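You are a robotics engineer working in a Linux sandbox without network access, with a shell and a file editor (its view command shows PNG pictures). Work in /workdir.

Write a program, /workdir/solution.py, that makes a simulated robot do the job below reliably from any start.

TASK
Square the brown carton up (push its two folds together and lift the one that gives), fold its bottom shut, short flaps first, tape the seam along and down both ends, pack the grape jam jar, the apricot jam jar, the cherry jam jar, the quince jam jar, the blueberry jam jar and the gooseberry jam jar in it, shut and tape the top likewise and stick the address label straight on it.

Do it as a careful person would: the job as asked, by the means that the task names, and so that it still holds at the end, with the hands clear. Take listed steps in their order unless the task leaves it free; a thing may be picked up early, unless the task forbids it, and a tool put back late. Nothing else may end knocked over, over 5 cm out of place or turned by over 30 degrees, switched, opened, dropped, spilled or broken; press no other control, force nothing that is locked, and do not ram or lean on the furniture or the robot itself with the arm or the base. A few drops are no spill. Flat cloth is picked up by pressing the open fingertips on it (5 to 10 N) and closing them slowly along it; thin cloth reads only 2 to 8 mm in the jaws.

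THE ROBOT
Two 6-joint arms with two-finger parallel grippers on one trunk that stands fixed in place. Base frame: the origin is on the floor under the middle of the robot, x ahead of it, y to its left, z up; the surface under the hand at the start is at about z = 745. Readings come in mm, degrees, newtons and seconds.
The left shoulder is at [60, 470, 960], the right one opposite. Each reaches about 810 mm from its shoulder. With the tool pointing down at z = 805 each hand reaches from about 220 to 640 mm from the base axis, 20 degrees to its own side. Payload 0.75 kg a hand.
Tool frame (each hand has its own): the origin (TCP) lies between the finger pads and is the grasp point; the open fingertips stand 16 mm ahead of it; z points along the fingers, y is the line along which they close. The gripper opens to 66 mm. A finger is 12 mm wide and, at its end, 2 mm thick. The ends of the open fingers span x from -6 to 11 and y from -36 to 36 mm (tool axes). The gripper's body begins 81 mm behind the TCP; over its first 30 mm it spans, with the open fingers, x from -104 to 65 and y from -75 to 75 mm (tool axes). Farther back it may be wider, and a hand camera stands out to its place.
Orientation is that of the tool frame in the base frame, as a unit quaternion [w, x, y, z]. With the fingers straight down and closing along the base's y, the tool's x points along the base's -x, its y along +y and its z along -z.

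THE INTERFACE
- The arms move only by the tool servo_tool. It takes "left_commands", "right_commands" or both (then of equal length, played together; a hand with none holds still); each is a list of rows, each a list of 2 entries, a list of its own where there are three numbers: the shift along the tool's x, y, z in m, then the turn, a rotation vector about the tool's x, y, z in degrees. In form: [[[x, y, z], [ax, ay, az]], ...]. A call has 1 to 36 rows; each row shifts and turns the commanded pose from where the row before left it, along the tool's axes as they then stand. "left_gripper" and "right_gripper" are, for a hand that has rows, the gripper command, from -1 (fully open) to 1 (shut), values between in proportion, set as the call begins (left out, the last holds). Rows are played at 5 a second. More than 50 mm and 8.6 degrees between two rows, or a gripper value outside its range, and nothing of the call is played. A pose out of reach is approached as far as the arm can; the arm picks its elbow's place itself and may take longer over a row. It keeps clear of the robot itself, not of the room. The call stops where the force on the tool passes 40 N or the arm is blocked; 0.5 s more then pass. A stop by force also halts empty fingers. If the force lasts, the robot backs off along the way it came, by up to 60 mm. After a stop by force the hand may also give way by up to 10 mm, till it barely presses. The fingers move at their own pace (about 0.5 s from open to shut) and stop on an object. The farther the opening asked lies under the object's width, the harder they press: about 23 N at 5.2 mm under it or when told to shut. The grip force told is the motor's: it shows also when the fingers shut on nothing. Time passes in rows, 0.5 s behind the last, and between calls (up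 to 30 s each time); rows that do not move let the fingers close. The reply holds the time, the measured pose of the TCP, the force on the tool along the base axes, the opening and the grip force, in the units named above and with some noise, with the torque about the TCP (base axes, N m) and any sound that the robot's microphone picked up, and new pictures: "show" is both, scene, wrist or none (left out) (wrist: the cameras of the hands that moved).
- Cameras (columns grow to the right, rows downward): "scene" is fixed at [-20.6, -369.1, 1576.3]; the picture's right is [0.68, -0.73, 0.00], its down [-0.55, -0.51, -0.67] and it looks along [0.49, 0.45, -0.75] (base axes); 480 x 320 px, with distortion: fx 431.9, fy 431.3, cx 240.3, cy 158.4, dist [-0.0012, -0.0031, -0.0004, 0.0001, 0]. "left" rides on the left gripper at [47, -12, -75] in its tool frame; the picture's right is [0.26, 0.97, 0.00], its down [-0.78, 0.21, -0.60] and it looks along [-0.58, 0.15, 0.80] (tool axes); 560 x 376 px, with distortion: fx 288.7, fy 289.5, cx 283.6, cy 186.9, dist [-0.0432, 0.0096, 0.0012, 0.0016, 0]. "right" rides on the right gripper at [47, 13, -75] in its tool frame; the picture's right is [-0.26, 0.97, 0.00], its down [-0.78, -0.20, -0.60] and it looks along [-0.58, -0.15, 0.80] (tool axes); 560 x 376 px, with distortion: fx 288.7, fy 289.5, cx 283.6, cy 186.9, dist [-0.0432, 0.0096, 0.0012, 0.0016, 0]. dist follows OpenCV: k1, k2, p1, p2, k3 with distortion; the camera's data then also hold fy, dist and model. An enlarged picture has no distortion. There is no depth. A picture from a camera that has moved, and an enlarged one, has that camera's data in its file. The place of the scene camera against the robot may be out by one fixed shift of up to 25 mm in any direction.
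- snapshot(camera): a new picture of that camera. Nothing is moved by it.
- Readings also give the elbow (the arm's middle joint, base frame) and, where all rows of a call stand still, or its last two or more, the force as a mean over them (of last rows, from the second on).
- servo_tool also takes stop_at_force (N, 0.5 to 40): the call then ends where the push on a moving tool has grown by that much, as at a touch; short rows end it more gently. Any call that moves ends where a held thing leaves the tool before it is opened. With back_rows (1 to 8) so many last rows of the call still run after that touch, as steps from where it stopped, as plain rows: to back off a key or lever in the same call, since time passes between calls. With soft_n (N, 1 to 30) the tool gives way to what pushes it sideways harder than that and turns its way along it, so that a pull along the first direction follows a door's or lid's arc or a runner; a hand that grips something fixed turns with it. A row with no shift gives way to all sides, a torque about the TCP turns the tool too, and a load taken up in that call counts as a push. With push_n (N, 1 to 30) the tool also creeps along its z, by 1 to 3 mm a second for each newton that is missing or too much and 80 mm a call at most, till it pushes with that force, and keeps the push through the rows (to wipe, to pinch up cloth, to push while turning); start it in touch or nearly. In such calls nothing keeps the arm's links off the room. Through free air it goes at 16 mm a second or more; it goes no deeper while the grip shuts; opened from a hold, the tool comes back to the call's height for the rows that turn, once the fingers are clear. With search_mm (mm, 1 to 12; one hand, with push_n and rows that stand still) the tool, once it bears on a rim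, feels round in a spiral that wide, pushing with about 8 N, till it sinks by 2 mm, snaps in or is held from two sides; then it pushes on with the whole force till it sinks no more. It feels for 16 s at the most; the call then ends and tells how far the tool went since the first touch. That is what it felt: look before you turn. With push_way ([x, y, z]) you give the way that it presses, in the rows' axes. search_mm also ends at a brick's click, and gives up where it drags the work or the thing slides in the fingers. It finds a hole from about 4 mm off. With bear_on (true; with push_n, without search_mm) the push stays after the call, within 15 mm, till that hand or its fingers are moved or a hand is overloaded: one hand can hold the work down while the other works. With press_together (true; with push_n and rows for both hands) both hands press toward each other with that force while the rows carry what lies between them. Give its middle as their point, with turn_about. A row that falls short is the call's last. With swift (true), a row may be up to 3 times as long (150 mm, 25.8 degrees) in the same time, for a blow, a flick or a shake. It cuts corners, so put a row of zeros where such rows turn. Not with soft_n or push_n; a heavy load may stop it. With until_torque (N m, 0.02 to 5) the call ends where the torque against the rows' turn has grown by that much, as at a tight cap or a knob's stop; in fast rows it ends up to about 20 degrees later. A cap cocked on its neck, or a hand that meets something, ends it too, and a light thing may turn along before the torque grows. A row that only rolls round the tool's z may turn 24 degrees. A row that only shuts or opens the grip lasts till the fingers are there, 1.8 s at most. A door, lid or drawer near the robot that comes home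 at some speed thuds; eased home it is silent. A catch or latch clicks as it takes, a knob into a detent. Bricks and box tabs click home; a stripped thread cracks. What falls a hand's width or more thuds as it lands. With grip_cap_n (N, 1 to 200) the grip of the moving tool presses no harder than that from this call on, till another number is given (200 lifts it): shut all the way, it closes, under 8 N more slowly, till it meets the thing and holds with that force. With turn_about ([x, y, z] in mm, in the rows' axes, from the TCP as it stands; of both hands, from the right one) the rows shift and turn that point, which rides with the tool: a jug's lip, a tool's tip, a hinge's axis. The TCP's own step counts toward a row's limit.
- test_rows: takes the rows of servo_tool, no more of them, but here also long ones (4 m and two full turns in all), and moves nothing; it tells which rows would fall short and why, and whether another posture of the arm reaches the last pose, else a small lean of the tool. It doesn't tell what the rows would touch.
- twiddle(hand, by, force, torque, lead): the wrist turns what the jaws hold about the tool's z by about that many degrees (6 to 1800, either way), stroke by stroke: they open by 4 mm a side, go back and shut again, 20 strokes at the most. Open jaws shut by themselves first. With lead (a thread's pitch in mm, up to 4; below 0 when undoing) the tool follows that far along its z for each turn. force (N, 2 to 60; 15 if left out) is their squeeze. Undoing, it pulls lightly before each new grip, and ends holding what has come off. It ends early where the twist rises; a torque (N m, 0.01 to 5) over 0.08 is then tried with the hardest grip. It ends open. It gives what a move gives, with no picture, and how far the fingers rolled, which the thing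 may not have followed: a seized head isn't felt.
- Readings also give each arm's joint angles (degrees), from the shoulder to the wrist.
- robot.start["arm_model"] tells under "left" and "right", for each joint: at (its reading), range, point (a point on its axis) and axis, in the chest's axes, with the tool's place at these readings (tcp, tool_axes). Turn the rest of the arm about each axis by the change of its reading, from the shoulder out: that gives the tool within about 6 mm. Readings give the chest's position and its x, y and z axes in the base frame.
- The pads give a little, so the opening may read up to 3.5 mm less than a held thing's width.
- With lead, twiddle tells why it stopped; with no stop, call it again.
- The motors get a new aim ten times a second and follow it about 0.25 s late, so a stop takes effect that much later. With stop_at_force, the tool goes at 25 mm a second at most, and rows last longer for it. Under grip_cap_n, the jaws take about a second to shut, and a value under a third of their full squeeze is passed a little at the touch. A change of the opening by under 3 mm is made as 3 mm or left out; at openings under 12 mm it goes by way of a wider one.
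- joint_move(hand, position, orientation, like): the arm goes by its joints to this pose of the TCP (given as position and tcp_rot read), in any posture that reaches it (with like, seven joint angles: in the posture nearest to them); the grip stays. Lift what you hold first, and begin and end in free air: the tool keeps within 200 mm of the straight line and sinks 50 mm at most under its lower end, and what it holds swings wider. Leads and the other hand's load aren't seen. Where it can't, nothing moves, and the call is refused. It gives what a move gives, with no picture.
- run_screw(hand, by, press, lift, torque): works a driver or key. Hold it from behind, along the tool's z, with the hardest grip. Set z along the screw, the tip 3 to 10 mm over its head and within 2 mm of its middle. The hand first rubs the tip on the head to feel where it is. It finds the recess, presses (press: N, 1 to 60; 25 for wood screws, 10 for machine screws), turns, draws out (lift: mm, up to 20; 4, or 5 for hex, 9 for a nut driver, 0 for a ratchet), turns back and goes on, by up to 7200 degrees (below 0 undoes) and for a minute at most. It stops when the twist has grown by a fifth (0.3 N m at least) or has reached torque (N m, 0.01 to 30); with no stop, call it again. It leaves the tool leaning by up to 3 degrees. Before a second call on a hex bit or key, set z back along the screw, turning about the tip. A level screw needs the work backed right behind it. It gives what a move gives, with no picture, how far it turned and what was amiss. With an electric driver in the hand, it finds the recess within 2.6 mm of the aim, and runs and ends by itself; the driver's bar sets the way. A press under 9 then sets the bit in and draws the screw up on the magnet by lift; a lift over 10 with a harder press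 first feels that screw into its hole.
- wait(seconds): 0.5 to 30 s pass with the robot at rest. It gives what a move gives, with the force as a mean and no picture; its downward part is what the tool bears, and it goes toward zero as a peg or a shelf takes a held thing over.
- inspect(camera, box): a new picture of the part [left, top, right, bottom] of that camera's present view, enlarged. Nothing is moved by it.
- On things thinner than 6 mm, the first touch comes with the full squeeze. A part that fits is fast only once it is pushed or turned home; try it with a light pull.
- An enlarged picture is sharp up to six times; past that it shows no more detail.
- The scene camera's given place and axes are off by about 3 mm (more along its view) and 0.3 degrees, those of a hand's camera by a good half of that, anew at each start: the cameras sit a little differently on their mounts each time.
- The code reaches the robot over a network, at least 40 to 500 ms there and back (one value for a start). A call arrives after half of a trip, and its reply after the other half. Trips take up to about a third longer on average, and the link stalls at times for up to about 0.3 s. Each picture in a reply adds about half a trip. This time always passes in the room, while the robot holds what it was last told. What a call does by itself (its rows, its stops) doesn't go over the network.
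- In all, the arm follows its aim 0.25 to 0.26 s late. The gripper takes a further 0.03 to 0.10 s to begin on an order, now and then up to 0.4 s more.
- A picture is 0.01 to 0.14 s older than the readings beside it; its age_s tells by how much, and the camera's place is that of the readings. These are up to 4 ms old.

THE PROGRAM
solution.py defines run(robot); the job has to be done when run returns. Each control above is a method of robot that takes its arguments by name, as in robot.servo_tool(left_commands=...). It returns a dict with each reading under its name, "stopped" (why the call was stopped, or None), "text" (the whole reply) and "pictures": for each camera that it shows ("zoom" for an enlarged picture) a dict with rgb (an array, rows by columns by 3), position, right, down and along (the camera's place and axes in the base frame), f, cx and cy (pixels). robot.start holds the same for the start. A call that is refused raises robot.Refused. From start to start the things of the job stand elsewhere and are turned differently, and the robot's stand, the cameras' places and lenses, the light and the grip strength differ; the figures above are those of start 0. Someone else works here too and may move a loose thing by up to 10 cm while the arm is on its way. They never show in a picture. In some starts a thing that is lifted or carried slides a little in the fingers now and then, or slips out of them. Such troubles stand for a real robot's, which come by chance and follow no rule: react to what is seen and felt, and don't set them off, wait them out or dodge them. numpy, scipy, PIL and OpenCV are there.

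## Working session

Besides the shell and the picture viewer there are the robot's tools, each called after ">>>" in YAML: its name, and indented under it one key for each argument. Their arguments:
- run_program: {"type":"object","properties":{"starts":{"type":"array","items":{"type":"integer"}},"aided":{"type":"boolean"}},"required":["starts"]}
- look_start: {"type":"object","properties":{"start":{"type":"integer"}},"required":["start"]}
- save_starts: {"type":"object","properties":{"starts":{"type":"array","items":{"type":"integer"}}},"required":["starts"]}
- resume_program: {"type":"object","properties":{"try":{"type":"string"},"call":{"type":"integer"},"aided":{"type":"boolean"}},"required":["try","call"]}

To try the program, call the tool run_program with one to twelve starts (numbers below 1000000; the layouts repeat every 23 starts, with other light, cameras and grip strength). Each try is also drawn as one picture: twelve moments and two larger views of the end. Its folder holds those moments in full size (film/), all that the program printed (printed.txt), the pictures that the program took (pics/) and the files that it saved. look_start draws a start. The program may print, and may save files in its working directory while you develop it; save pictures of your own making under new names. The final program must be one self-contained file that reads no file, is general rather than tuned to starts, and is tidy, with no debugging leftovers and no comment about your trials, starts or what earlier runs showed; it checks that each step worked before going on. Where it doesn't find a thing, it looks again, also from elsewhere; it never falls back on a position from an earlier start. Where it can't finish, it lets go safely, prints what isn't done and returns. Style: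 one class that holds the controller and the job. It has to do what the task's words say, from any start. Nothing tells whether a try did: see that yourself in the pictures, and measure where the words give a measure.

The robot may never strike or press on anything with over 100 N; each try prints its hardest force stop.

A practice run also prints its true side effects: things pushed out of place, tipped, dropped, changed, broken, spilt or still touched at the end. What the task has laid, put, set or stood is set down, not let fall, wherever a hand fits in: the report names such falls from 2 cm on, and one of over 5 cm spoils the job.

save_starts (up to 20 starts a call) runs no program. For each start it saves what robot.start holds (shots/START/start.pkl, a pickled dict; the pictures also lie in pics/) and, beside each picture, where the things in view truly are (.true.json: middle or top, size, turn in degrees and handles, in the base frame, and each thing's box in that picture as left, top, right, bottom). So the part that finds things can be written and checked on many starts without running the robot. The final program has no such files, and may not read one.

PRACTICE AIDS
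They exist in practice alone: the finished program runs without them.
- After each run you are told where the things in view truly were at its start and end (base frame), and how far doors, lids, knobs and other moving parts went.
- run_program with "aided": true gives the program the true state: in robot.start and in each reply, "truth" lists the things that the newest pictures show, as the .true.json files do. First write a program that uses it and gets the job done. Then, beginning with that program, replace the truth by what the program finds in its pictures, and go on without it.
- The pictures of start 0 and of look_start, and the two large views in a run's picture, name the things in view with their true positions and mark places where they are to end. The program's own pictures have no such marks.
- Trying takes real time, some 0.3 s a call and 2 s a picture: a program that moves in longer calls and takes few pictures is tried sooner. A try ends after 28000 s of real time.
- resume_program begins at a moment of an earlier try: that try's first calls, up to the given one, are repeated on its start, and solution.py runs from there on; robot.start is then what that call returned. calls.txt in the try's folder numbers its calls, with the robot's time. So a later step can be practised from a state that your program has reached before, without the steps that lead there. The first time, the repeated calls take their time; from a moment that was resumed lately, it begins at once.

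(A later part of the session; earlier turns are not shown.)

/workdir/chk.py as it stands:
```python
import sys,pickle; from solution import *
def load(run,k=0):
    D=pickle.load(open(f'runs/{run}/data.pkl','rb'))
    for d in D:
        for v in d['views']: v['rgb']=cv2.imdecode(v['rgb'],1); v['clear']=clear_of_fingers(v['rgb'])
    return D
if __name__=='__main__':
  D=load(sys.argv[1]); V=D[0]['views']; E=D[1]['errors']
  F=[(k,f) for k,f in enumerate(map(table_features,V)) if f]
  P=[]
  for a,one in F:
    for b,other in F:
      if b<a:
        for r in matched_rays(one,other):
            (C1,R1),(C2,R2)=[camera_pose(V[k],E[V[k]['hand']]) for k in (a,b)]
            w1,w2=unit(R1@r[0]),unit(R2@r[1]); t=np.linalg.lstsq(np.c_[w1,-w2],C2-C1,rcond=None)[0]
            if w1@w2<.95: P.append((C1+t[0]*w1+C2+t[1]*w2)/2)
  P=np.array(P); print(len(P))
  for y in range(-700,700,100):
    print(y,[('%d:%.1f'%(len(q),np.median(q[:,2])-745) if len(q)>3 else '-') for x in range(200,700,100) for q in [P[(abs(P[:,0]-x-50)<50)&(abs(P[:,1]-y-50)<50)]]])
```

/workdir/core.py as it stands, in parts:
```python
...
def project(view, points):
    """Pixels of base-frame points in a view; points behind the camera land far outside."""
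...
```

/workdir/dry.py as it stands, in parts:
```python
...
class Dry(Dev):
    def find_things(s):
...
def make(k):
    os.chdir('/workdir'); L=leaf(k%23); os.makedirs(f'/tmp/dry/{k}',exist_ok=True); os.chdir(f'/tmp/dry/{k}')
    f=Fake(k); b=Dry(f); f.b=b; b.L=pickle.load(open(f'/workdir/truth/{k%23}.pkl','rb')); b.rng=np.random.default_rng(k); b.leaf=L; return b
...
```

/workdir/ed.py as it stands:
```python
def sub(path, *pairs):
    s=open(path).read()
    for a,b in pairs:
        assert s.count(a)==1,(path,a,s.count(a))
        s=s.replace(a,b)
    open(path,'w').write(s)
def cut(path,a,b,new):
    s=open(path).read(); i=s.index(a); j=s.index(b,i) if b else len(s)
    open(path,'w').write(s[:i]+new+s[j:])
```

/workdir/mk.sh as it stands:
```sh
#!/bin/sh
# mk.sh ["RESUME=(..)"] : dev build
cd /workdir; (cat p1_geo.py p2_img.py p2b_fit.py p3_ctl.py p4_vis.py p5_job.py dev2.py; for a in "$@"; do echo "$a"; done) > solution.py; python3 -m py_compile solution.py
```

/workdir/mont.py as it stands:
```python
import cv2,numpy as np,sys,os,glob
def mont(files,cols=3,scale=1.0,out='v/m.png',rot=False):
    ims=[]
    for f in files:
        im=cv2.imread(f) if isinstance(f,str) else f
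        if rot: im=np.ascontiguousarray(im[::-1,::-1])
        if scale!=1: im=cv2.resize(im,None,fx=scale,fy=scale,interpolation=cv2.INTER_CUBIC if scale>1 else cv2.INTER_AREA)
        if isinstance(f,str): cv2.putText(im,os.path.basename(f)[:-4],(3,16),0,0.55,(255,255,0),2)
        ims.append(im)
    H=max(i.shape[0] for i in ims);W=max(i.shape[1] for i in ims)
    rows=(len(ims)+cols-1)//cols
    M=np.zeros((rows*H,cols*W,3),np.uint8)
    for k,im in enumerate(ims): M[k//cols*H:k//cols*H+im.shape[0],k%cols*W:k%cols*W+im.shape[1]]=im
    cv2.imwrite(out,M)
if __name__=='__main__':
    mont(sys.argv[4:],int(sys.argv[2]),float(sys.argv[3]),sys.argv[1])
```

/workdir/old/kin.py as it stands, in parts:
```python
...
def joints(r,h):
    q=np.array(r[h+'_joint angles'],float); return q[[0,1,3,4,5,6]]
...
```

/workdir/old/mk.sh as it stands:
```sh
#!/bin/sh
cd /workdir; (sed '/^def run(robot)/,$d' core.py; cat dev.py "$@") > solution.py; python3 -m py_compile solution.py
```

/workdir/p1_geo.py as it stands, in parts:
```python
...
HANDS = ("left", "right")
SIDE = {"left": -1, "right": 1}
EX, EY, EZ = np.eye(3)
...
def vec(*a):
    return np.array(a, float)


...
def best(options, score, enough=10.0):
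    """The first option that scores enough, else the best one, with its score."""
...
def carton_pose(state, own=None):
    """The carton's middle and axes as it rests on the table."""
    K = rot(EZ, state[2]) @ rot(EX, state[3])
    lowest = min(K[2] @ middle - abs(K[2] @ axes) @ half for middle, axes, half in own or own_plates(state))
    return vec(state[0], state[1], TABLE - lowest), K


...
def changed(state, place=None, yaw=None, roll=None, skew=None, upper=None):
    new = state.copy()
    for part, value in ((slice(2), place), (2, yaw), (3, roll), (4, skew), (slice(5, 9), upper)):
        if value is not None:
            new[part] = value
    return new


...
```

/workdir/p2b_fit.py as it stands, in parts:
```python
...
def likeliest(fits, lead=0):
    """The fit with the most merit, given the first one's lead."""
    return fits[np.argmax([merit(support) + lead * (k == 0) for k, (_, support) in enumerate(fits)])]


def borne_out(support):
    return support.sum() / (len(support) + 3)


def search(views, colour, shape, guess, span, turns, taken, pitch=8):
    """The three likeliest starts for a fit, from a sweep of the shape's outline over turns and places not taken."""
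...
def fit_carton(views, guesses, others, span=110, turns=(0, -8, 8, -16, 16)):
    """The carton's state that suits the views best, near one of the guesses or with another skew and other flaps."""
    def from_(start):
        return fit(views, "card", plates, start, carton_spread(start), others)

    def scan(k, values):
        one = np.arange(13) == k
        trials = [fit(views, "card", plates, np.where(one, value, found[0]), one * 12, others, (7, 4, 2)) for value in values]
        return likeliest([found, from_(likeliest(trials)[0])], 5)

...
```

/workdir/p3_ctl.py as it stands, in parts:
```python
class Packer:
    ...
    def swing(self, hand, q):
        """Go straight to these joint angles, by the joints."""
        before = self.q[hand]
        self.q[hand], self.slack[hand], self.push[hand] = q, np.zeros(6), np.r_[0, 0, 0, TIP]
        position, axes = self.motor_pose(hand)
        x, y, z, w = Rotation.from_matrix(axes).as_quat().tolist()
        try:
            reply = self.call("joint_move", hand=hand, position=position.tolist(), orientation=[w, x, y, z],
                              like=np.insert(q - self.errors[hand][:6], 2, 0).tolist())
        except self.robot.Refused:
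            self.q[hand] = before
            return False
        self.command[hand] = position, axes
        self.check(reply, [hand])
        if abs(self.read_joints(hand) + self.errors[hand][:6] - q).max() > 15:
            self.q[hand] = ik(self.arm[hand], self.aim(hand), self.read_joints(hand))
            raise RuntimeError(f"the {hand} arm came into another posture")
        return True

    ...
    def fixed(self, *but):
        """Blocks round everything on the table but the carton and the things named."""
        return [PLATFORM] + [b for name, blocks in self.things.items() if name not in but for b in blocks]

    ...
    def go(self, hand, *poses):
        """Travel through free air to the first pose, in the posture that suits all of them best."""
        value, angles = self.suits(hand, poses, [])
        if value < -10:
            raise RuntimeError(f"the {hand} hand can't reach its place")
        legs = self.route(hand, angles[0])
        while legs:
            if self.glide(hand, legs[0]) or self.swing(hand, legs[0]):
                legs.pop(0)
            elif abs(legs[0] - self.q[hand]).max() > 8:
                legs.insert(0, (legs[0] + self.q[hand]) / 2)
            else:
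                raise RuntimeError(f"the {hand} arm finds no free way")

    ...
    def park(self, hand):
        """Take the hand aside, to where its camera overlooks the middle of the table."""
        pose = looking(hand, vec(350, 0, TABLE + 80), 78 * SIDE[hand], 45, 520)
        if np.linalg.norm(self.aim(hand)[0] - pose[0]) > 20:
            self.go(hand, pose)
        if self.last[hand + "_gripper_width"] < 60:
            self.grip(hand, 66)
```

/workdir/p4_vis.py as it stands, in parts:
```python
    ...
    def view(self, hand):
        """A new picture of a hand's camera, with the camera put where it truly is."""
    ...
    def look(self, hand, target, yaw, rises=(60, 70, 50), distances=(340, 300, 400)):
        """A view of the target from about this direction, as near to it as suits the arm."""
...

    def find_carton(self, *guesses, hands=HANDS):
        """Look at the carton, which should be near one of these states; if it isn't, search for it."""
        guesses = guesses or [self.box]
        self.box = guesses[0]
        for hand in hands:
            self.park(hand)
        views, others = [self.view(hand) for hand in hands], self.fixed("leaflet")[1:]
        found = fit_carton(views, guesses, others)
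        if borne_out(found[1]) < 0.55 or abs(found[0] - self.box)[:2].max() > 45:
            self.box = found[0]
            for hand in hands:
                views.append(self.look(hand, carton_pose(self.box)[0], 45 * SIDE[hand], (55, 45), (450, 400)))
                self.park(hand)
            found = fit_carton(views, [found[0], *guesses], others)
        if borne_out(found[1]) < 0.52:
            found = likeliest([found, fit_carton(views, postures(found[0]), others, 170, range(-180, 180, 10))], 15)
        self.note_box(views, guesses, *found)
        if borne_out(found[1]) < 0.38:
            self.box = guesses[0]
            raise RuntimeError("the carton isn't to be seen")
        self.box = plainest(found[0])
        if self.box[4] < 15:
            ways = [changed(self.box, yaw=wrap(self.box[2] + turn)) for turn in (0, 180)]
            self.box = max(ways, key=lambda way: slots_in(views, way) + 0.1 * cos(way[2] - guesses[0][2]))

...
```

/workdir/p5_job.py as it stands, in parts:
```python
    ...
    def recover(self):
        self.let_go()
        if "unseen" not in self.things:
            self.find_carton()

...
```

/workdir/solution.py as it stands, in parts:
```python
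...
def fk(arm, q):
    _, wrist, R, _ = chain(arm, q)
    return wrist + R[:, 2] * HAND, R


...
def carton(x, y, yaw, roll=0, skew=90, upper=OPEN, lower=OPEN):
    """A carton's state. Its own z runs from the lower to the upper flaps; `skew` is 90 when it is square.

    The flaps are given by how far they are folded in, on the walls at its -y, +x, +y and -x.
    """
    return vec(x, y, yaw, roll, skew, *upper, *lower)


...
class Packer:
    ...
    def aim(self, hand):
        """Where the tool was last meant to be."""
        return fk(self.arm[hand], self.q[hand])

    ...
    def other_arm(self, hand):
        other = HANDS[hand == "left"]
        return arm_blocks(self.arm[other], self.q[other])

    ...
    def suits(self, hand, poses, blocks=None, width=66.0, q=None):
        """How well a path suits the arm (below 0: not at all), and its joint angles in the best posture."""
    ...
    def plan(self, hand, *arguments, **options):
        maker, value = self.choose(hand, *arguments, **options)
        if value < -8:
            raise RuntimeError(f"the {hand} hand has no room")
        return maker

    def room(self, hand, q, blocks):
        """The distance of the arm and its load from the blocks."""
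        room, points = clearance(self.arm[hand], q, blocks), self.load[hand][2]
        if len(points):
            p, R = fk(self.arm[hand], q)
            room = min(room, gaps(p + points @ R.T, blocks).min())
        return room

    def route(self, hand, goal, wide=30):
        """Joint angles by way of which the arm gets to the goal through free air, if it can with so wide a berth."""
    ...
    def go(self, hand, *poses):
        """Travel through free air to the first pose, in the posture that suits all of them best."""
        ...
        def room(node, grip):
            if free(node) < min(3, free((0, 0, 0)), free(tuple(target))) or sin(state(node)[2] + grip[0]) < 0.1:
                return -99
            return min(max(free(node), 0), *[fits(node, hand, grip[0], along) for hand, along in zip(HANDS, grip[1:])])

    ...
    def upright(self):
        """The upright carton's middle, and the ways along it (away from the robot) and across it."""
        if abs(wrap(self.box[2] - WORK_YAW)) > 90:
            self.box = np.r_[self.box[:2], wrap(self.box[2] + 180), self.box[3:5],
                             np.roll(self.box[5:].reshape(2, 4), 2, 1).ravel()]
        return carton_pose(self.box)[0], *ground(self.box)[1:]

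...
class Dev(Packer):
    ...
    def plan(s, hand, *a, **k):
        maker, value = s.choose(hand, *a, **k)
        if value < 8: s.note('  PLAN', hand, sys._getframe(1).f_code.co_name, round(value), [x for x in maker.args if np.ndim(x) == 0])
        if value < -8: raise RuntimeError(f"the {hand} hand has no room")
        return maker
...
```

```bash
cd /workdir && python3 - <<'EOF'
from ed import *
cut('p4_vis.py','    def find_carton(','        if borne_out(found[1]) < 0.52','''    def find_carton(self, *guesses, hands=HANDS, thorough=False):
        """Look at the carton, which should be near one of these states; if it isn't, look from more sides and search."""
        guesses = guesses or [self.box]
        self.box = guesses[0]
        for hand in hands:
            self.park(hand)
        views, others = [self.view(hand) for hand in hands], self.fixed("leaflet")[1:]
        found = fit_carton(views, guesses, others)
        if (thorough or borne_out(found[1]) < 0.55 or abs(found[0] - self.box)[:2].max() > 45
                or min(abs(found[0] - guess)[5:9].max() for guess in guesses) > 30):
            self.box = changed(found[0], upper=guesses[0][5:9])
            for hand in hands:
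                views.append(self.look(hand, carton_pose(self.box)[0], 45 * SIDE[hand], (55, 45), (450, 400)))
                self.park(hand)
            found = fit_carton(views, [self.box, found[0], *guesses], others)
''')
sub('p2b_fit.py',('return likeliest([found, from_(likeliest(trials)[0])], 5)','return likeliest([found, from_(likeliest(trials)[0])], 7)'))
sub('p5_job.py',('''        if "unseen" not in self.things:
            self.find_carton()''','''        if "unseen" not in self.things:
            self.find_carton(thorough=True)'''))
EOF
sed -n '/def find_carton/,/def check_place/p' p4_vis.py | head -24; grep -B7 -A3 "other arm" runs/126_start212/log.txt | cut -c1-260 | head -24; grep -B5 -A2 "TROUBLE" runs/126_start190/log.txt | cut -c1-420 | head -12
```

```text
    def find_carton(self, *guesses, hands=HANDS, thorough=False):
        """Look at the carton, which should be near one of these states; if it isn't, look from more sides and search."""
        guesses = guesses or [self.box]
        self.box = guesses[0]
        for hand in hands:
            self.park(hand)
        views, others = [self.view(hand) for hand in hands], self.fixed("leaflet")[1:]
        found = fit_carton(views, guesses, others)
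        if (thorough or borne_out(found[1]) < 0.55 or abs(found[0] - self.box)[:2].max() > 45
                or min(abs(found[0] - guess)[5:9].max() for guess in guesses) > 30):
            self.box = changed(found[0], upper=guesses[0][5:9])
            for hand in hands:
                views.append(self.look(hand, carton_pose(self.box)[0], 45 * SIDE[hand], (55, 45), (450, 400)))
                self.park(hand)
            found = fit_carton(views, [self.box, found[0], *guesses], others)
        if borne_out(found[1]) < 0.52:
            found = likeliest([found, fit_carton(views, postures(found[0]), others, 170, range(-180, 180, 10))], 15)
        self.note_box(views, guesses, *found)
        if borne_out(found[1]) < 0.38:
            self.box = guesses[0]
            raise RuntimeError("the carton isn't to be seen")
        self.box = plainest(found[0])
        if self.box[4] < 15:
            ways = [changed(self.box, yaw=wrap(self.box[2] + turn)) for turn in (0, 180)]
.242 p roll_flap:1723 |r [282 29 948] e[-0.5 0.1 2.5] F[-1 0 0] w2
.243 p roll_flap:1724 |r [281 29 948] e[-1 -0.5 2.5] F[-4 -8 -1] w30
.244 p roll_flap:1725 |r [294 3 1012] e[0.2 0.3 -2.3] F[0 1 -1] w30
.245 s park:1196 |r [290 -293 1133] e[2 2.9 1.6] F[6 3 5] w30
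.246 p park:1198 |r [289 -294 1132] e[1.1 1.9 0.2] F[6 4 5] w66
  BOX 349 -23 y-36.8 r0 k87.7 [0 22 -1 23|2 3 -0 -0] 0.83/442
.249 s crease_short_flaps:1742 |l [296 25 1021] e[0 3.6 2.9] F[-3 11 -3] w66
.250 s crease_short_flaps:1742 |r [344 -13 1089] e[-58.5 60.5 71 ] F[-2 -1 -1] w66 STOP stopped (right hand): the arm was blocked (hand on the other arm); the commanded pose is now the measured one
TROUBLE crease_short_flaps:1742/go:1181/swing:1083/check:982 stopped (right hand): the arm was blocked (hand on the other arm); the commanded pose is now the measured one call 250
.251 p let_go:2292 |l [269 11 983] e[-0.4 0.4 2 ] F[1 0 -6] w66
.252 p draw_off:2282 |l [254 23 1024] e[-4.1 4.9 -33 ] F[2 -1 -28] w66
.253 p let_go:2292 |r [334 -9 1130] e[-9.5 5.6 42.6] F[-2 1 14] w66
.conf 373 10 y4.7 r90 k1.5 [0 0 0 0|0 0 0 0] 0.70/59
.90 p open_up:1536 |l [526 8 772] e[0 -0.4 3.4] F[-8 4 2] w66
.91 p open_up:1537 |l [514 7 767] e[-1.9 -0.8 -1.7] F[4 0 -3] w66
.92 p open_up:1538 |l [511 7 794] e[-2.1 0.1 -4 ] F[7 -2 -3] w66
.93 p open_up:1540 |r [296 -116 760] e[1.5 -1.7 1.5] F[-2 -5 9] w0 TEXT 1176.3] right hand out of reach, approached as far as the arm can: row 2 (row 2: the arm would meet the robot's body; short by 3.0 mm and 0.0 degrees) right joints allow a turn about the tool's z of: [50.0, 0.0] chest position: [-0.0, 0.0, 960.1] chest axes:
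TROUBLE open_up:1540/move:1017/play:1013/check:982 the right hand fell short call 93
.94 p let_go:2292 |l [513 9 794] e[0.7 1.3 -3.1] F[12 -8 -4] w66
.95 p draw_off:2282 |l [511 47 857] e[-0.6 -0.5 -0.4] F[-1 0 -2] w66
```

```bash
cd /workdir && grep -n -B8 -A22 "held thing left" runs/126_start186/log.txt | grep -v "^\S*\.[0-9]* [sp] \(park\|let_go\|draw_off\)" | cut -c1-200 | head -40; cat ed.py
```

```text
483-.463 s pack:2166 |l [588 343 865] e[-0.9 2.1 5.9] F[-12 4 0] w66
484-.see pack gooseberry 589 343 811 0.83/24 
485-.465 p pack:2168 |l [590 344 836] e[0.8 0.8 2.6] F[-2 2 0] w66
486-.466 p settle:1047 |l [590 343 835] e[0.1 -0.1 1.7] F[-9 2 -1] w66
487-.467 p settle:1047 |l [589 343 833] e[-0.6 0.3 -0.3] F[-4 2 -2] w66
488-.468 p pack:2170 |l [589 344 815] e[-0.4 0.6 1 ] F[-6 2 -1] w66
489-.469 p pack:2171 |l [589 344 815] e[0 0.7 1.1] F[-3 2 0] w47
490-.470 p pack:2175 |l [590 343 832] e[0.5 -0.3 -1.2] F[6 -2 -4] w47
491:.471 p pack:2176 |l [578 346 942] e[249.2 287.3 -36 ] F[2 -1 1] w0 STOP stopped in row 5 (left hand): the held thing left the tool; the commanded pose is now the measured one
492:TROUBLE pack:2176/move:1017/play:1013/check:982 stopped in row 5 (left hand): the held thing left the tool; the commanded pose is now the measured one call 471
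500-  BOX 335 16 y-35.5 r0 k87.6 [2 -24 -11 -23|90 89 91 89] 0.84/476
501-.481 s look:1269 |l [466 372 1026] e[-4.2 -0.5 2.2] F[-9 1 -3] w66
502-  SEE find gooseberry 513 396 812 0.39/24 
503-.483 s look:1269 |l [416 325 1022] e[2.4 1 -1.2] F[9 -2 2] w66
504-  SEE find gooseberry 512 396 811 0.36/48 
505-PACK (0, 10, 0) 37
506-.485 s pack:2166 |l [510 396 863] e[-2.4 -0.6 4.2] F[-9 2 2] w66
507-  SEE pack gooseberry 512 396 811 0.27/24 
508-TROUBLE wrapped:2495/pack:2167/confirm_thing:1379/check_place:1365 the gooseberry isn't where it was call 486
def sub(path, *pairs):
    s=open(path).read()
    for a,b in pairs:
        assert s.count(a)==1,(path,a,s.count(a))
        s=s.replace(a,b)
    open(path,'w').write(s)
def cut(path,a,b,new):
    s=open(path).read(); i=s.index(a); j=s.index(b,i) if b else len(s)
    open(path,'w').write(s[:i]+new+s[j:])
```

```bash
cd /workdir && ./mk.sh "MAXTROUBLE=14" && cat > t61.py <<'EOF'
from solution import *
import dry
s=dry.make(5); s.find_things(); s.box=carton(349,-23,-36.8,0,87.7,(0,22,-1,23))
M,u,_=s.upright(); first={"left":s.box[8],"right":s.box[6]}
options=list(product((20,30),(0,10,-10,20,-20,30,-30),(1,-1)))
hands={h:s.plan(h,partial(folding,M,-SIDE[h]*u,False,44,0),options,[(first[h],95,18),(0,15),(45,50),(90,50),(115,50)]) for h in HANDS}
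print([h.args[5:] for h in hands.values()])
s.go('left',hands['left'](first['left'],95,18),hands['left'](90,50)); print(s.aim('left')[0],s.q['left'])
v,A=s.suits('right',[hands['right'](first['right'],95,18),hands['right'](90,50)],[])
legs=s.route('right',A[0]); print(s.q['right'],legs)
a=s.q['right']
for b in legs:
    for q in np.linspace(a,b,21): print(fk(s.arm['right'],q)[0].round(),fk(s.arm['right'],q)[1][:,2].round(2),round(s.room('right',q,s.other_arm('right'))),q.round())
    a=b
EOF
python3 t61.py; sed -n '/^\.249 /,/^\.262 /p' runs/126_start212/log.txt | cut -c1-140 | tail -12
```

```text
[(20, 0, 1), (20, -10, 1)]
[ 295.5   20.8 1018.7] [ 66.1  17.5  76.7 -10.4  68.6 121.6]
[ 26.6 -16.2  94.9  15.7  97.  -53.5] [array([  41.4,   30.1,   57. , -158.4,  -87.5,  -13.5])]
[ 288. -296. 1132.] [-0.1  0.3 -1. ] 57 [ 27. -16.  95.  16.  97. -54.]
[ 338. -299. 1129.] [ 0.1  0.2 -1. ] 57 [ 27. -14.  93.   7.  88. -52.]
[ 388. -302. 1135.] [ 0.3  0.1 -0.9] 57 [ 28. -12.  91.  -2.  79. -50.]
[ 434. -303. 1149.] [ 0.5  0.1 -0.8] 57 [ 29.  -9.  89. -10.  69. -48.]
[ 475. -300. 1170.] [ 0.7  0.1 -0.7] 57 [ 30.  -7.  87. -19.  60. -46.]
[ 509. -291. 1197.] [ 0.8  0.1 -0.6] 57 [ 30.  -5.  85. -28.  51. -44.]
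[ 536. -275. 1225.] [ 0.9  0.1 -0.4] 57 [ 31.  -2.  84. -37.  42. -42.]
[ 554. -253. 1253.] [ 1.   0.1 -0.2] 57 [ 32.   0.  82. -45.  32. -40.]
[ 564. -224. 1278.] [ 1.   0.2 -0.1] 57 [ 33.   2.  80. -54.  23. -38.]
[ 566. -189. 1297.] [0.9 0.4 0. ] 57 [ 33.   5.  78. -63.  14. -36.]
[ 559. -152. 1307.] [0.9 0.5 0.1] 57 [ 34.   7.  76. -71.   5. -34.]
[ 547. -114. 1307.] [0.8 0.6 0.1] 57 [ 35.   9.  74. -80.  -4. -32.]
[ 529.  -77. 1296.] [0.7 0.8 0.1] 57 [ 36.  12.  72. -89. -14. -30.]
[ 509.  -45. 1276.] [0.5 0.9 0. ] 57 [ 36.  14.  70. -97. -23. -27.]
[ 487.  -21. 1246.] [ 0.4  0.9 -0.1] 57 [  37.   16.   68. -106.  -32.  -25.]
[ 466.   -5. 1209.] [ 0.2  0.9 -0.2] 57 [  38.   19.   66. -115.  -41.  -23.]
[ 446.    1. 1168.] [ 0.1  0.9 -0.4] 57 [  38.   21.   65. -124.  -51.  -21.]
[ 429.   -4. 1125.] [ 0.   0.8 -0.5] 53 [  39.   23.   63. -132.  -60.  -19.]
[ 417.  -18. 1084.] [-0.1  0.7 -0.7] 42 [  40.   26.   61. -141.  -69.  -17.]
[ 407.  -41. 1048.] [-0.1  0.5 -0.8] 51 [  41.   28.   59. -150.  -78.  -15.]
[ 401.  -71. 1019.] [-0.2  0.3 -0.9] 54 [  41.   30.   57. -158.  -88.  -13.]
.250 s crease_short_flaps:1742 |r [344 -13 1089] e[-58.5 60.5 71 ] F[-2 -1 -1] w66 STOP stopped (right hand): the arm was blocked (hand on t
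TROUBLE crease_short_flaps:1742/go:1181/swing:1083/check:982 stopped (right hand): the arm was blocked (hand on the other arm); the commande
.251 p let_go:2292 |l [269 11 983] e[-0.4 0.4 2 ] F[1 0 -6] w66
.252 p draw_off:2282 |l [254 23 1024] e[-4.1 4.9 -33 ] F[2 -1 -28] w66
.253 p let_go:2292 |r [334 -9 1130] e[-9.5 5.6 42.6] F[-2 1 14] w66
.254 p draw_off:2282 |r [352 -44 1169] e[-2.7 -2 13 ] F[-7 -6 -7] w66
.255 s park:1196 |l [289 294 1133] e[1.3 -2.3 1.1] F[6 -5 5] w66
.256 s park:1196 |r [290 -294 1133] e[2.1 2 0.9] F[6 4 4] w66
  BOX 349 -22 y-36.8 r0 k87.7 [0 21 -1 24|2 3 0 -0] 0.85/438
  BOX 349 -22 y-36.9 r0 k87.7 [0 21 -1 24|2 2 0 -0] 0.85/438
.261 s crease_short_flaps:1742 |l [297 24 1020] e[0.6 3.7 2.2] F[-5 11 -3] w66
.262 s crease_short_flaps:1742 |r [399 -71 1024] e[-3.5 0.5 4.3] F[-12 -8 -6] w66
```

```bash
cd /workdir && python3 - <<'EOF'
from ed import *
sub('p3_ctl.py',('''        """Go straight to these joint angles, by the joints."""
        before = self.q[hand]
''','''        """Go straight to these joint angles, by the joints, unless the tool would stray so far that the robot wouldn't."""
        before = self.q[hand]
        way = np.array([fk(self.arm[hand], between)[0] for between in np.linspace(before, q, 13)])
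        if np.linalg.norm(way - np.linspace(way[0], way[-1], 13), axis=1).max() > 170 or way[:, 2].min() < way[::12, 2].min() - 40:
            return False
'''),
('''                legs.insert(0, (legs[0] + self.q[hand]) / 2)
''','''                halts = [self.q[hand] + share * (legs[0] - self.q[hand]) for share in (0.5, 0.35, 0.65)]
                legs.insert(0, best(halts, lambda q: abs(q[4]))[0])
'''))
EOF
./mk.sh "MAXTROUBLE=14"; ls runs/126_start184/ runs/126_start184/film; python3 - <<'EOF'
import cv2
from mont import mont
ims=[]
for k in (184,185,190,192,194,199,200,206):
    im=cv2.imread(f'runs/126_start{k}/film.png'); 
    if k==184: print(im.shape)
EOF
sed -n '/== 10/,$p' runs/126_start184/log.txt | grep -E "BOX|TROUBLE|tape|give|heard|seat|label|NO " | cut -c1-160
```

```text
runs/126_start184/:
calls.txt
data.pkl
film
film.png
log.txt
pics
printed.txt
solution.py
st.pkl

runs/126_start184/film:
00_0s.png
01_37s.png
02_119s.png
03_180s.png
04_256s.png
05_410s.png
06_569s.png
07_867s.png
08_1020s.png
09_1195s.png
10_1477s.png
11_1672s.png
(1000, 1280, 3)
  BOX 335 12 y-36.8 r0 k88.3 [1 -24 -8 -21|90 89 90 89] 0.82/475
  BOX 336 12 y-36.5 r0 k88.7 [0 22 -7 -24|90 89 90 89] 0.80/470
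  BOX 335 12 y-36.4 r0 k88.4 [3 22 -7 24|90 89 90 89] 0.81/477
  BOX 335 12 y-36.7 r0 k88.3 [3 49 -7 50|90 89 90 89] 0.82/439
  BOX 336 12 y-35.8 r0 k89.5 [90 90 90 90|90 89 90 89] 0.81/183
.see find tape gun 295 -465 -10 0.84/50 
.see take_gun tape gun 294 -466 -11 0.74/59 
TROUBLE take_gun:1898/move:1017/play:1013/check:982 stopped in row 7 (right hand): the held thing left the tool; the commanded pose is now the measured one call
.see find tape gun 278 -455 -25 0.81/46 
.see find tape gun 278 -455 -25 0.83/96 
.see take_gun tape gun 277 -456 -25 0.74/60 
  seat [46.4 -6.2 36.1] 0.39 
  seat [47.4 -5.  36.5] 0.39 
.606 p run_tape:1959 |r [424 -44 999] e[-0.3 -0.7 0.3] F[-1 -1 -6] w22
.607 p run_tape:1960 |r [432 -37 998] e[-0.8 -0.6 -1.6] F[0 0 -4] w22
.612 p run_tape:1962 |r [420 -27 1021] e[-3.9 2.1 -3.7] F[2 -4 -7] w22 HEARD rip
.613 p run_tape:1971 |r [395 -24 1052] e[1.1 0 2.4] F[4 2 -2] w22
.614 p run_tape:1972 |r [379 -14 1052] e[-0.7 0.5 6.7] F[0 0 -3] w22
.617 p run_tape:1974 |r [347 8 1046] e[1.3 -2.4 -1.9] F[1 0 2] w22 HEARD rip
.623 p run_tape:1976 |r [167 133 1014] e[-8.3 -1 -11.1] F[1 -8 -4] w22 HEARD rip, rip, rip
.624 p run_tape:1977 |r [143 148 1006] e[-10.9 -1.8 -10.2] F[2 -17 -6] w22
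.625 p run_tape:1978 |r [127 168 990] e[0.9 -1.6 2.2] F[2 -14 -6] w22
.626 p run_tape:1979 |r [125 169 967] e[-1.1 0 -2 ] F[-1 8 -5] w22
  give 4
.631 p run_tape:1985 |r [137 162 961] e[2.5 -1.3 0 ] F[-2 -12 -7] w22
  give 4
.633 p run_tape:1985 |r [137 162 952] e[2.6 -1.3 -0.5] F[-4 -6 -5] w22 HEARD rip
  give 4
.635 p run_tape:1985 |r [137 163 945] e[3 -0.5 2.4] F[-5 5 -6] w22
.636 p run_tape:1987 |r [174 134 979] e[-2.4 0.8 2.4] F[-6 11 -3] w22 HEARD snap
.637 p run_tape:1991 |r [162 139 980] e[-2.6 -2 -0.9] F[1 -7 -6] w22
.638 p run_tape:1992 |r [168 138 1056] e[0.1 -0.9 -1.2] F[0 -1 -7] w22
heard ripripripriprip, rip, ripripripsnap
.639 p run_tape:1994 |l [357 69 921] e[-2.1 -0.9 0.3] F[-5 1 -1] w66
.640 p run_tape:1995 |r [420 -43 1086] e[0.6 -0.5 0.2] F[2 1 -3] w22
  seat [47.4 -5.9 39.2] 0.32 
  seat [46.2 -5.3 39.6] 0.41 
  BOX 335 12 y-36.4 r0 k89.6 [90 90 90 90|90 89 90 89] 0.84/387
  tape 1.0 [np.float64(1.0), np.float64(1.0)]
== 11 sticking the label on
  label [  0. -25.] -18 0.13
.see find label 490 -286 -1 0.84/32 
.666 s stick_label:2225 |r [381 -285 912] e[2.9 -0.1 -0.1] F[4 3 -6] w66
.667 s stick_label:2225 |r [380 -283 846] e[2.3 1.4 4.4] F[2 2 4] w66
.668 p stick_label:2226 |r [402 -286 830] e[-1.1 -0.8 0.3] F[-1 -2 2] w26
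.see stick_label label 490 -286 -1 0.66/16 
.672 p stick_label:2229 |r [431 -287 827] e[-0.2 -0.9 -0.5] F[-1 -1 -3] w26
.673 p stick_label:2230 |r [433 -286 836] e[2.3 -0.2 8.9] F[-7 -5 8] w0
.674 p stick_label:2231 |r [442 -286 951] e[-0.7 0 -1.5] F[0 1 -2] w0
.676 p stick_label:2234 |r [293 11 965] e[-0.7 0.1 1.2] F[-1 -7 -1] w0
.677 s stick_label:2235 |l [368 -30 977] e[0.7 2.6 6 ] F[-13 14 -4] w66
.678 p stick_label:2236 |r [293 11 937] e[-1.1 -0.1 2.9] F[-1 -14 0] w0
.679 p stick_label:2238 |r [276 24 880] e[0 -0.3 2.3] F[-1 -6 0] w0
.680 p stick_label:2239 |l [365 -29 875] e[1.6 1 1.8] F[2 -1 0] w0
.681 p stick_label:2240 |l [364 -28 864] e[1.2 2.2 3.6] F[-3 6 7] w0
.682 p stick_label:2241 |l [345 -7 865] e[10.4 1.2 4.3] F[-1 2 3] w0
.683 p stick_label:2242 |r [275 24 881] e[-0.2 -0.6 3.2] F[-1 -9 1] w14
.684 p stick_label:2243 |r [241 51 891] e[0.3 0.1 1.8] F[0 9 -1] w14
.685 p stick_label:2244 |r [242 -30 949] e[1.7 -1.1 0.2] F[-1 -1 -2] w14
.686 p stick_label:2245 |l [297 28 864] e[9.7 0.9 3.6] F[3 -2 6] w0
.687 p stick_label:2246 |l [291 28 961] e[3.2 1.1 1.1] F[-2 3 -2] w0
  BOX 334 13 y-36.4 r0 k89.8 [90 90 90 90|90 89 90 89] 0.78/382
  label [-11. -25.] -2 0.76
```

```bash
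cd /workdir && cat > ends.py <<'EOF'
import cv2,sys,glob
from mont import mont
ims=[]
for d in sorted(glob.glob(f'runs/{sys.argv[1]}_*')):
    if len(sys.argv)>2 and d.split('start')[1] not in sys.argv[2:]: continue
    im=cv2.imread(d+'/film.png'); im=im[im.shape[0]-360:]; im=cv2.resize(im,None,fx=.62,fy=.62,interpolation=cv2.INTER_AREA); cv2.putText(im,d[5:],(3,40),0,0.55,(255,255,0),2); ims.append(im)
mont(ims,2,1,'v/m.png')
EOF
echo
```

```text
(no output)
```

View /workdir/runs/126_start184/film.png

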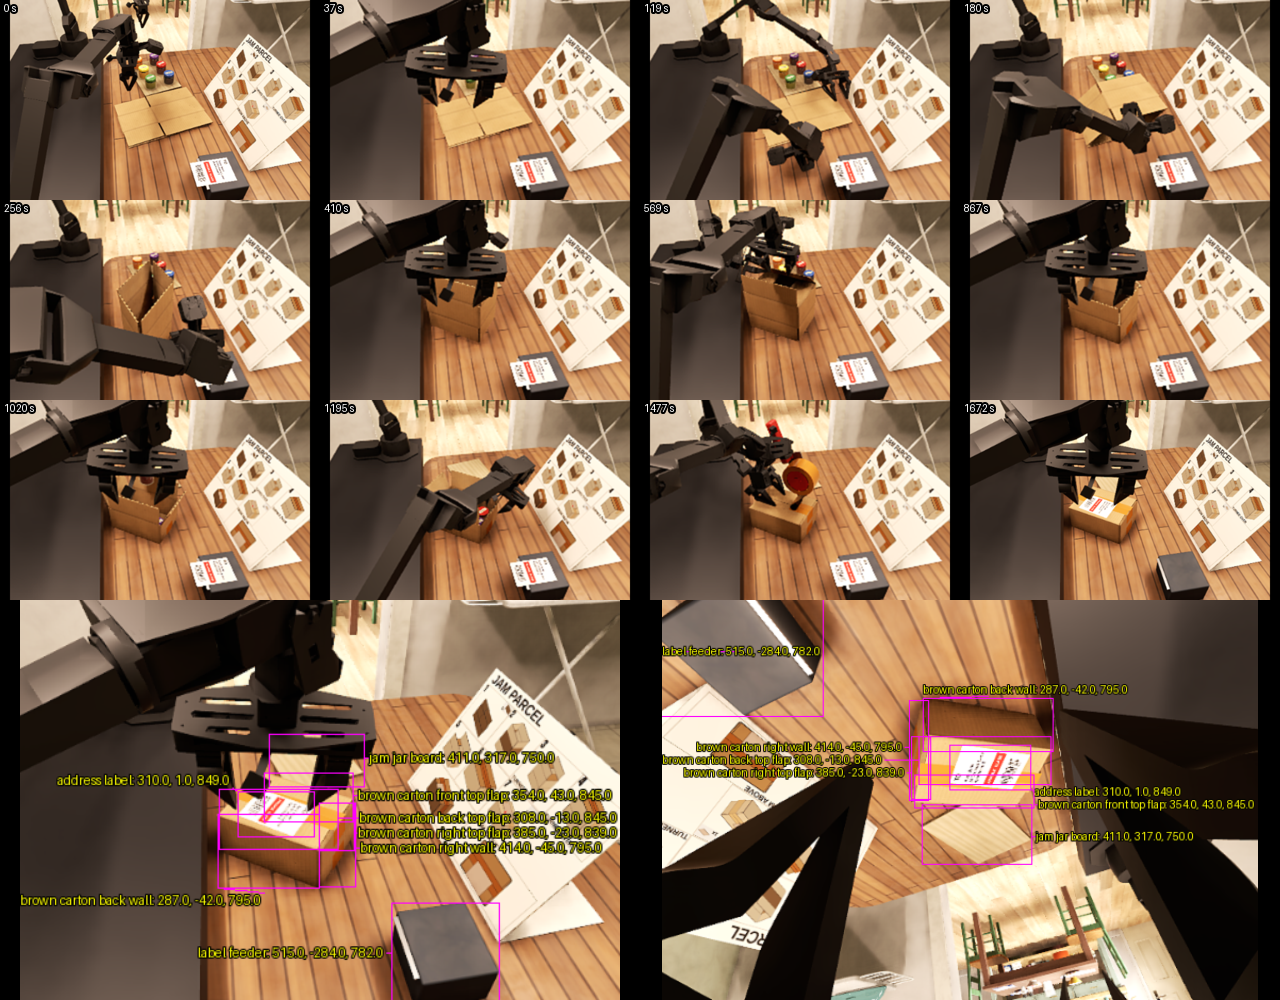

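```bash
cd /workdir && cat > t62.py <<'EOF'
from chk import *; from mont import mont
ims=[]
for run in sys.argv[1:]:
    D=load(run)
    for d in [d for d in D if d['kind']=='taped'][-4:]:
        v=d['views'][0]; M=carton_pose(d['box'])[0]; c=project(v,M+30*EZ).astype(int)
        im=cv2.copyMakeBorder(v['rgb'][...,::-1],200,200,200,200,0)[c[1]+200-100:c[1]+200+110,c[0]+200-125:c[0]+200+125][::-1,::-1]
        im=cv2.resize(im,None,fx=1.3,fy=1.3,interpolation=cv2.INTER_CUBIC); cv2.putText(im,run[4:]+' '+v['hand'],(3,16),0,0.5,(255,255,0),2); ims.append(im)
mont(ims,4,1,'v/m.png')
EOF
python3 t62.py 126_start184 126_start185 126_start190; for k in 184 185 190 192 194 199 200 206; do echo $k $(sed -n '/== 10/,$p' runs/126_start$k/log.txt | grep -E "HEARD|  give|bear" | sed -E 's/.*(run_tape|bear):([0-9]+).* e(\[[^]]*\]).*w[0-9]+/\2\3/' | tr '\n' ' ' | cut -c1-420); done
```

```text
184 1052[-4.3 2.6 -1.4] HEARD rip 1057[-4.6 2.9 -1.1] 1057[-3.1 2.1 -0.5] 1057[-2.8 2.1 -0.6] 1962[-3.9 2.1 -3.7] HEARD rip 1052[-0.8 -0.5 2.5] 1057[-0.6 -2 -1.4] HEARD rip 1974[1.3 -2.4 -1.9] HEARD rip 1976[-8.3 -1 -11.1] HEARD rip, rip, rip 1052[9.5 -2.3 -1.5] HEARD rip 1057[4.9 -0.7 -0.3] 1052[5.4 -0.8 0.3] 1057[2.4 -0.1 -3.1] give 4 1052[2.7 -1.3 0.1] give 4 1985[2.6 -1.3 -0.5] HEARD rip 1052[2.7 -1.2 -0.2] giv
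185 1052[-6 4.5 0.8] 1057[-6.1 4.8 1 ] HEARD rip 1057[-5.5 4.8 1.6] 1962[-6.6 5.3 -2.7] HEARD rip 1052[-0.6 0.3 -1.4] HEARD rip 1974[2.4 -1.1 -2.9] HEARD rip 1976[-6.9 1.4 -9.7] HEARD rip, rip, rip 1052[8.7 -1.3 -2.1] 1057[3.7 -0.3 -0.9] HEARD rip 1052[3.9 -0.2 -1.1] 1057[2.7 0.2 -2.1] give 3 1985[2.9 0.8 1 ] HEARD rip 1052[3 0.8 0.9] give 3 1052[3.4 0.7 1.7] give 3 1987[-1.6 1.8 1.9] HEARD rip, snap
190 1052[-4.5 3.7 -0.8] 1057[-3 3.2 -0.2] HEARD rip 1057[-3 3.2 -0.1] 1057[-1.9 2.3 -0.1] 1962[-4.9 1.7 -2.9] HEARD rip 1052[-0.1 -2.2 -1.8] 1057[-1.1 -0.7 -0.6] HEARD rip 1974[3.7 -3.5 -1.7] HEARD rip 1976[1.6 -2.2 -3.4] HEARD rip, rip, rip 1052[8 -2.4 -0.4] HEARD rip 1057[3.2 -1.7 0.3] 1052[3.6 -1.9 1.1] 1057[1.5 -0.5 -0.8] give 3 1985[1.9 -0.6 0.8] HEARD rip 1052[1.9 -0.6 0.9] give 3 1052[2.3 -0.7 2.2] give 3 19
192 1052[-3 0.4 -0.8] HEARD rip 1057[-2.7 0.3 -0.7] 1057[-2.4 0.4 -0.5] 1962[-2.6 1.1 -4.4] HEARD rip 1971[-0.3 2.4 1.6] HEARD rip 1052[-1.4 -0.3 -3.5] 1057[-1.7 1.2 -0.4] 1974[4.1 -3.3 -0.7] HEARD rip 1976[3.1 -2.1 -0.8] HEARD rip, rip, rip, rip 1052[8.4 -1.4 -1 ] HEARD rip 1057[4.4 -0.1 -0.5] 1052[4.6 0 -0.4] 1057[3.7 0.2 -1.8] HEARD rip give 3 1052[3.9 -0.1 1.2] 1057[2.2 0.8 -2.1] give 5 1052[3.4 0.7 1.1] give 5
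194 1052[-3.6 2.9 0.1] HEARD rip 1057[-2.5 2.3 0.2] 1057[-1.9 1.8 0.5] 1962[-4.3 1.6 -3 ] HEARD rip 1052[-0.9 -0.2 -4.6] HEARD rip 1057[-0.9 0.9 -0.2] 1974[4 -4 -1.1] HEARD rip 1976[2.5 -1.3 -1.4] HEARD rip, rip, rip, rip 1052[7.5 -2.3 -2.9] HEARD rip 1057[4 -2 -1] HEARD rip 1052[4.5 -2.2 0.6] HEARD rip 1057[1.5 -0.6 -1.7] HEARD rip 1057[2.6 -1.7 1.1] 1057[1.9 -2 1.1] give 8 1052[2.9 -1.7 0.8] 1057[1.3 -0.9 -0.2] giv
199 1052[-5.7 3.8 -2.3] HEARD rip 1057[-3.9 3.1 -1.6] 1057[-2.7 2.8 -1.5] 1962[-4.9 2.8 -3 ] HEARD rip 1052[-0.1 -0.2 -3.1] HEARD rip 1057[-0.4 0.7 -0.3] 1974[3.2 -2.7 -1.1] HEARD rip 1976[-7.9 0.1 -10.5] HEARD rip, rip, rip, rip 1052[12.3 -1.7 1.2] 1057[7.2 -0.6 -2.1] 1052[7.4 -0.9 -2.3] HEARD rip 1057[2.9 0.1 -2.3] give 6 1985[2.8 -0.4 0.9] HEARD rip 1052[2.8 -0.4 0.9] give 6 1052[3 -0.6 2.4] give 6 1987[-0.4 0.8
200 1052[-4.4 3.2 -0.8] 1057[-3.2 2.6 -0.3] HEARD rip 1057[-3 2.8 -0.2] 1057[-2.1 2.3 0 ] 1962[-4 2.1 -3 ] HEARD rip 1052[0.4 -0.8 -0.5] HEARD rip 1974[4.1 -2.4 -1.2] HEARD rip 1976[3.2 -2.7 -4.1] HEARD rip, rip, rip, rip 1052[6.8 -2 1.1] HEARD rip 1057[1.8 -0.3 -0.1] 1052[2.1 -0.5 0.5] give 0 1052[2.4 -0.4 1.1] 1057[1.1 0.1 -0.2] HEARD rip give 2 1052[1.1 -0.3 2.3] give 2 1987[-3.8 1.1 3.5] HEARD snap
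206 1052[-5.5 3 -0.8] HEARD rip 1057[-4.5 2.6 -0.5] 1057[-4.2 2.6 -0.3] 1962[-5.5 2.5 -1.7] HEARD rip 1052[-1.2 -0.2 -3.2] HEARD rip 1057[-1.3 0.8 -0.5] 1974[2.4 -3.4 -1.3] HEARD rip .618 p hold_aside:2003 |l [329 96 920] e[-0.5 2.4 -2.4] F[0 -1 -3] w66 HEARD rip 1976[-9.5 0.2 -9.3] HEARD rip, rip, rip 1052[8.5 -3.6 0.3] HEARD rip 1057[3.6 -1.2 -1.7] 1052[3.8 -1.1 -1.7] 1057[13.2 -3.1 -4.4] 1057[10.9 -4 -1.3] 1057[9.5 -3
```

View /workdir/v/m.png

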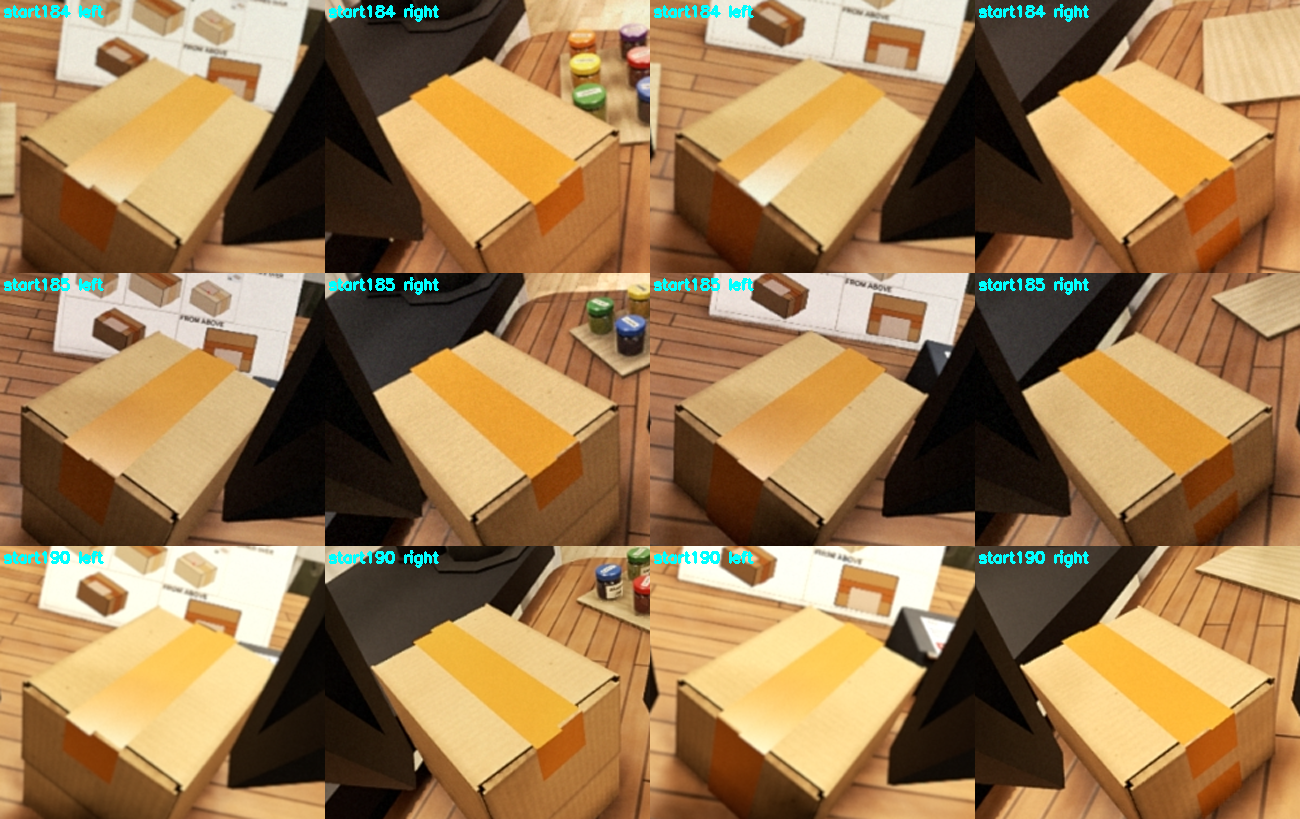

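```bash
cd /workdir && cat > t63.py <<'EOF'
from chk import *; from mont import mont
ims=[]
D=load('126_start186')
for d in [d for d in D if d['kind']=='sight' and d['n']>460][:8]:
    v=d['views'][0]; c=project(v,vec(549,351,780)).astype(int); print(d['n'],v['C'].round(),d['found'].round())
    im=cv2.copyMakeBorder(v['rgb'][...,::-1],300,300,300,300,0)[c[1]+300-70:c[1]+300+70,c[0]+300-80:c[0]+300+80][::-1,::-1]
    ims.append(cv2.resize(im,None,fx=2,fy=2,interpolation=cv2.INTER_CUBIC))
mont(ims,4,1,'v/m.png')
EOF
python3 t63.py; ls runs/120_start57; python3 -c "
import pickle
T=pickle.load(open('/workdir/truth/2.pkl','rb'))
for n in ('grape','gooseberry','jam jar board'): print(T[n])"
```

```text
462 [ 424.  384. 1097.] [589. 341. 811.]
464 [563. 288. 930.] [589. 343. 811.]
482 [ 421.  384. 1100.] [513. 396. 812.]
484 [ 378.  297. 1098.] [512. 396. 811.]
486 [485. 341. 928.] [512. 396. 811.]
496 [ 344.  424. 1103.] [512. 399. 811.]
498 [485. 347. 927.] [513. 397. 811.]
513 [ 344.  426. 1103.] [514. 393. 812.]
calls.txt
film.png
log.txt
printed.txt
solution.py
st.pkl
{'name': 'grape jam jar', 'centre': [389.0, 363.0, 783.0], 'size': [50.0, 50.0, 57.0], 'yaw': -61.0, 'tilt': 0, 'foot_top_z': [755.0, 812.0]}
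{'name': 'gooseberry jam jar', 'centre': [586.0, 343.0, 783.0], 'size': [50.0, 50.0, 57.0], 'yaw': -57.0, 'tilt': 0, 'foot_top_z': [755.0, 812.0]}
{'name': 'jam jar board', 'centre': [488.0, 353.0, 750.0], 'size': [180.0, 270.0, 10.0], 'yaw': -69.0, 'tilt': 0, 'foot_top_z': [745.0, 755.0]}
```

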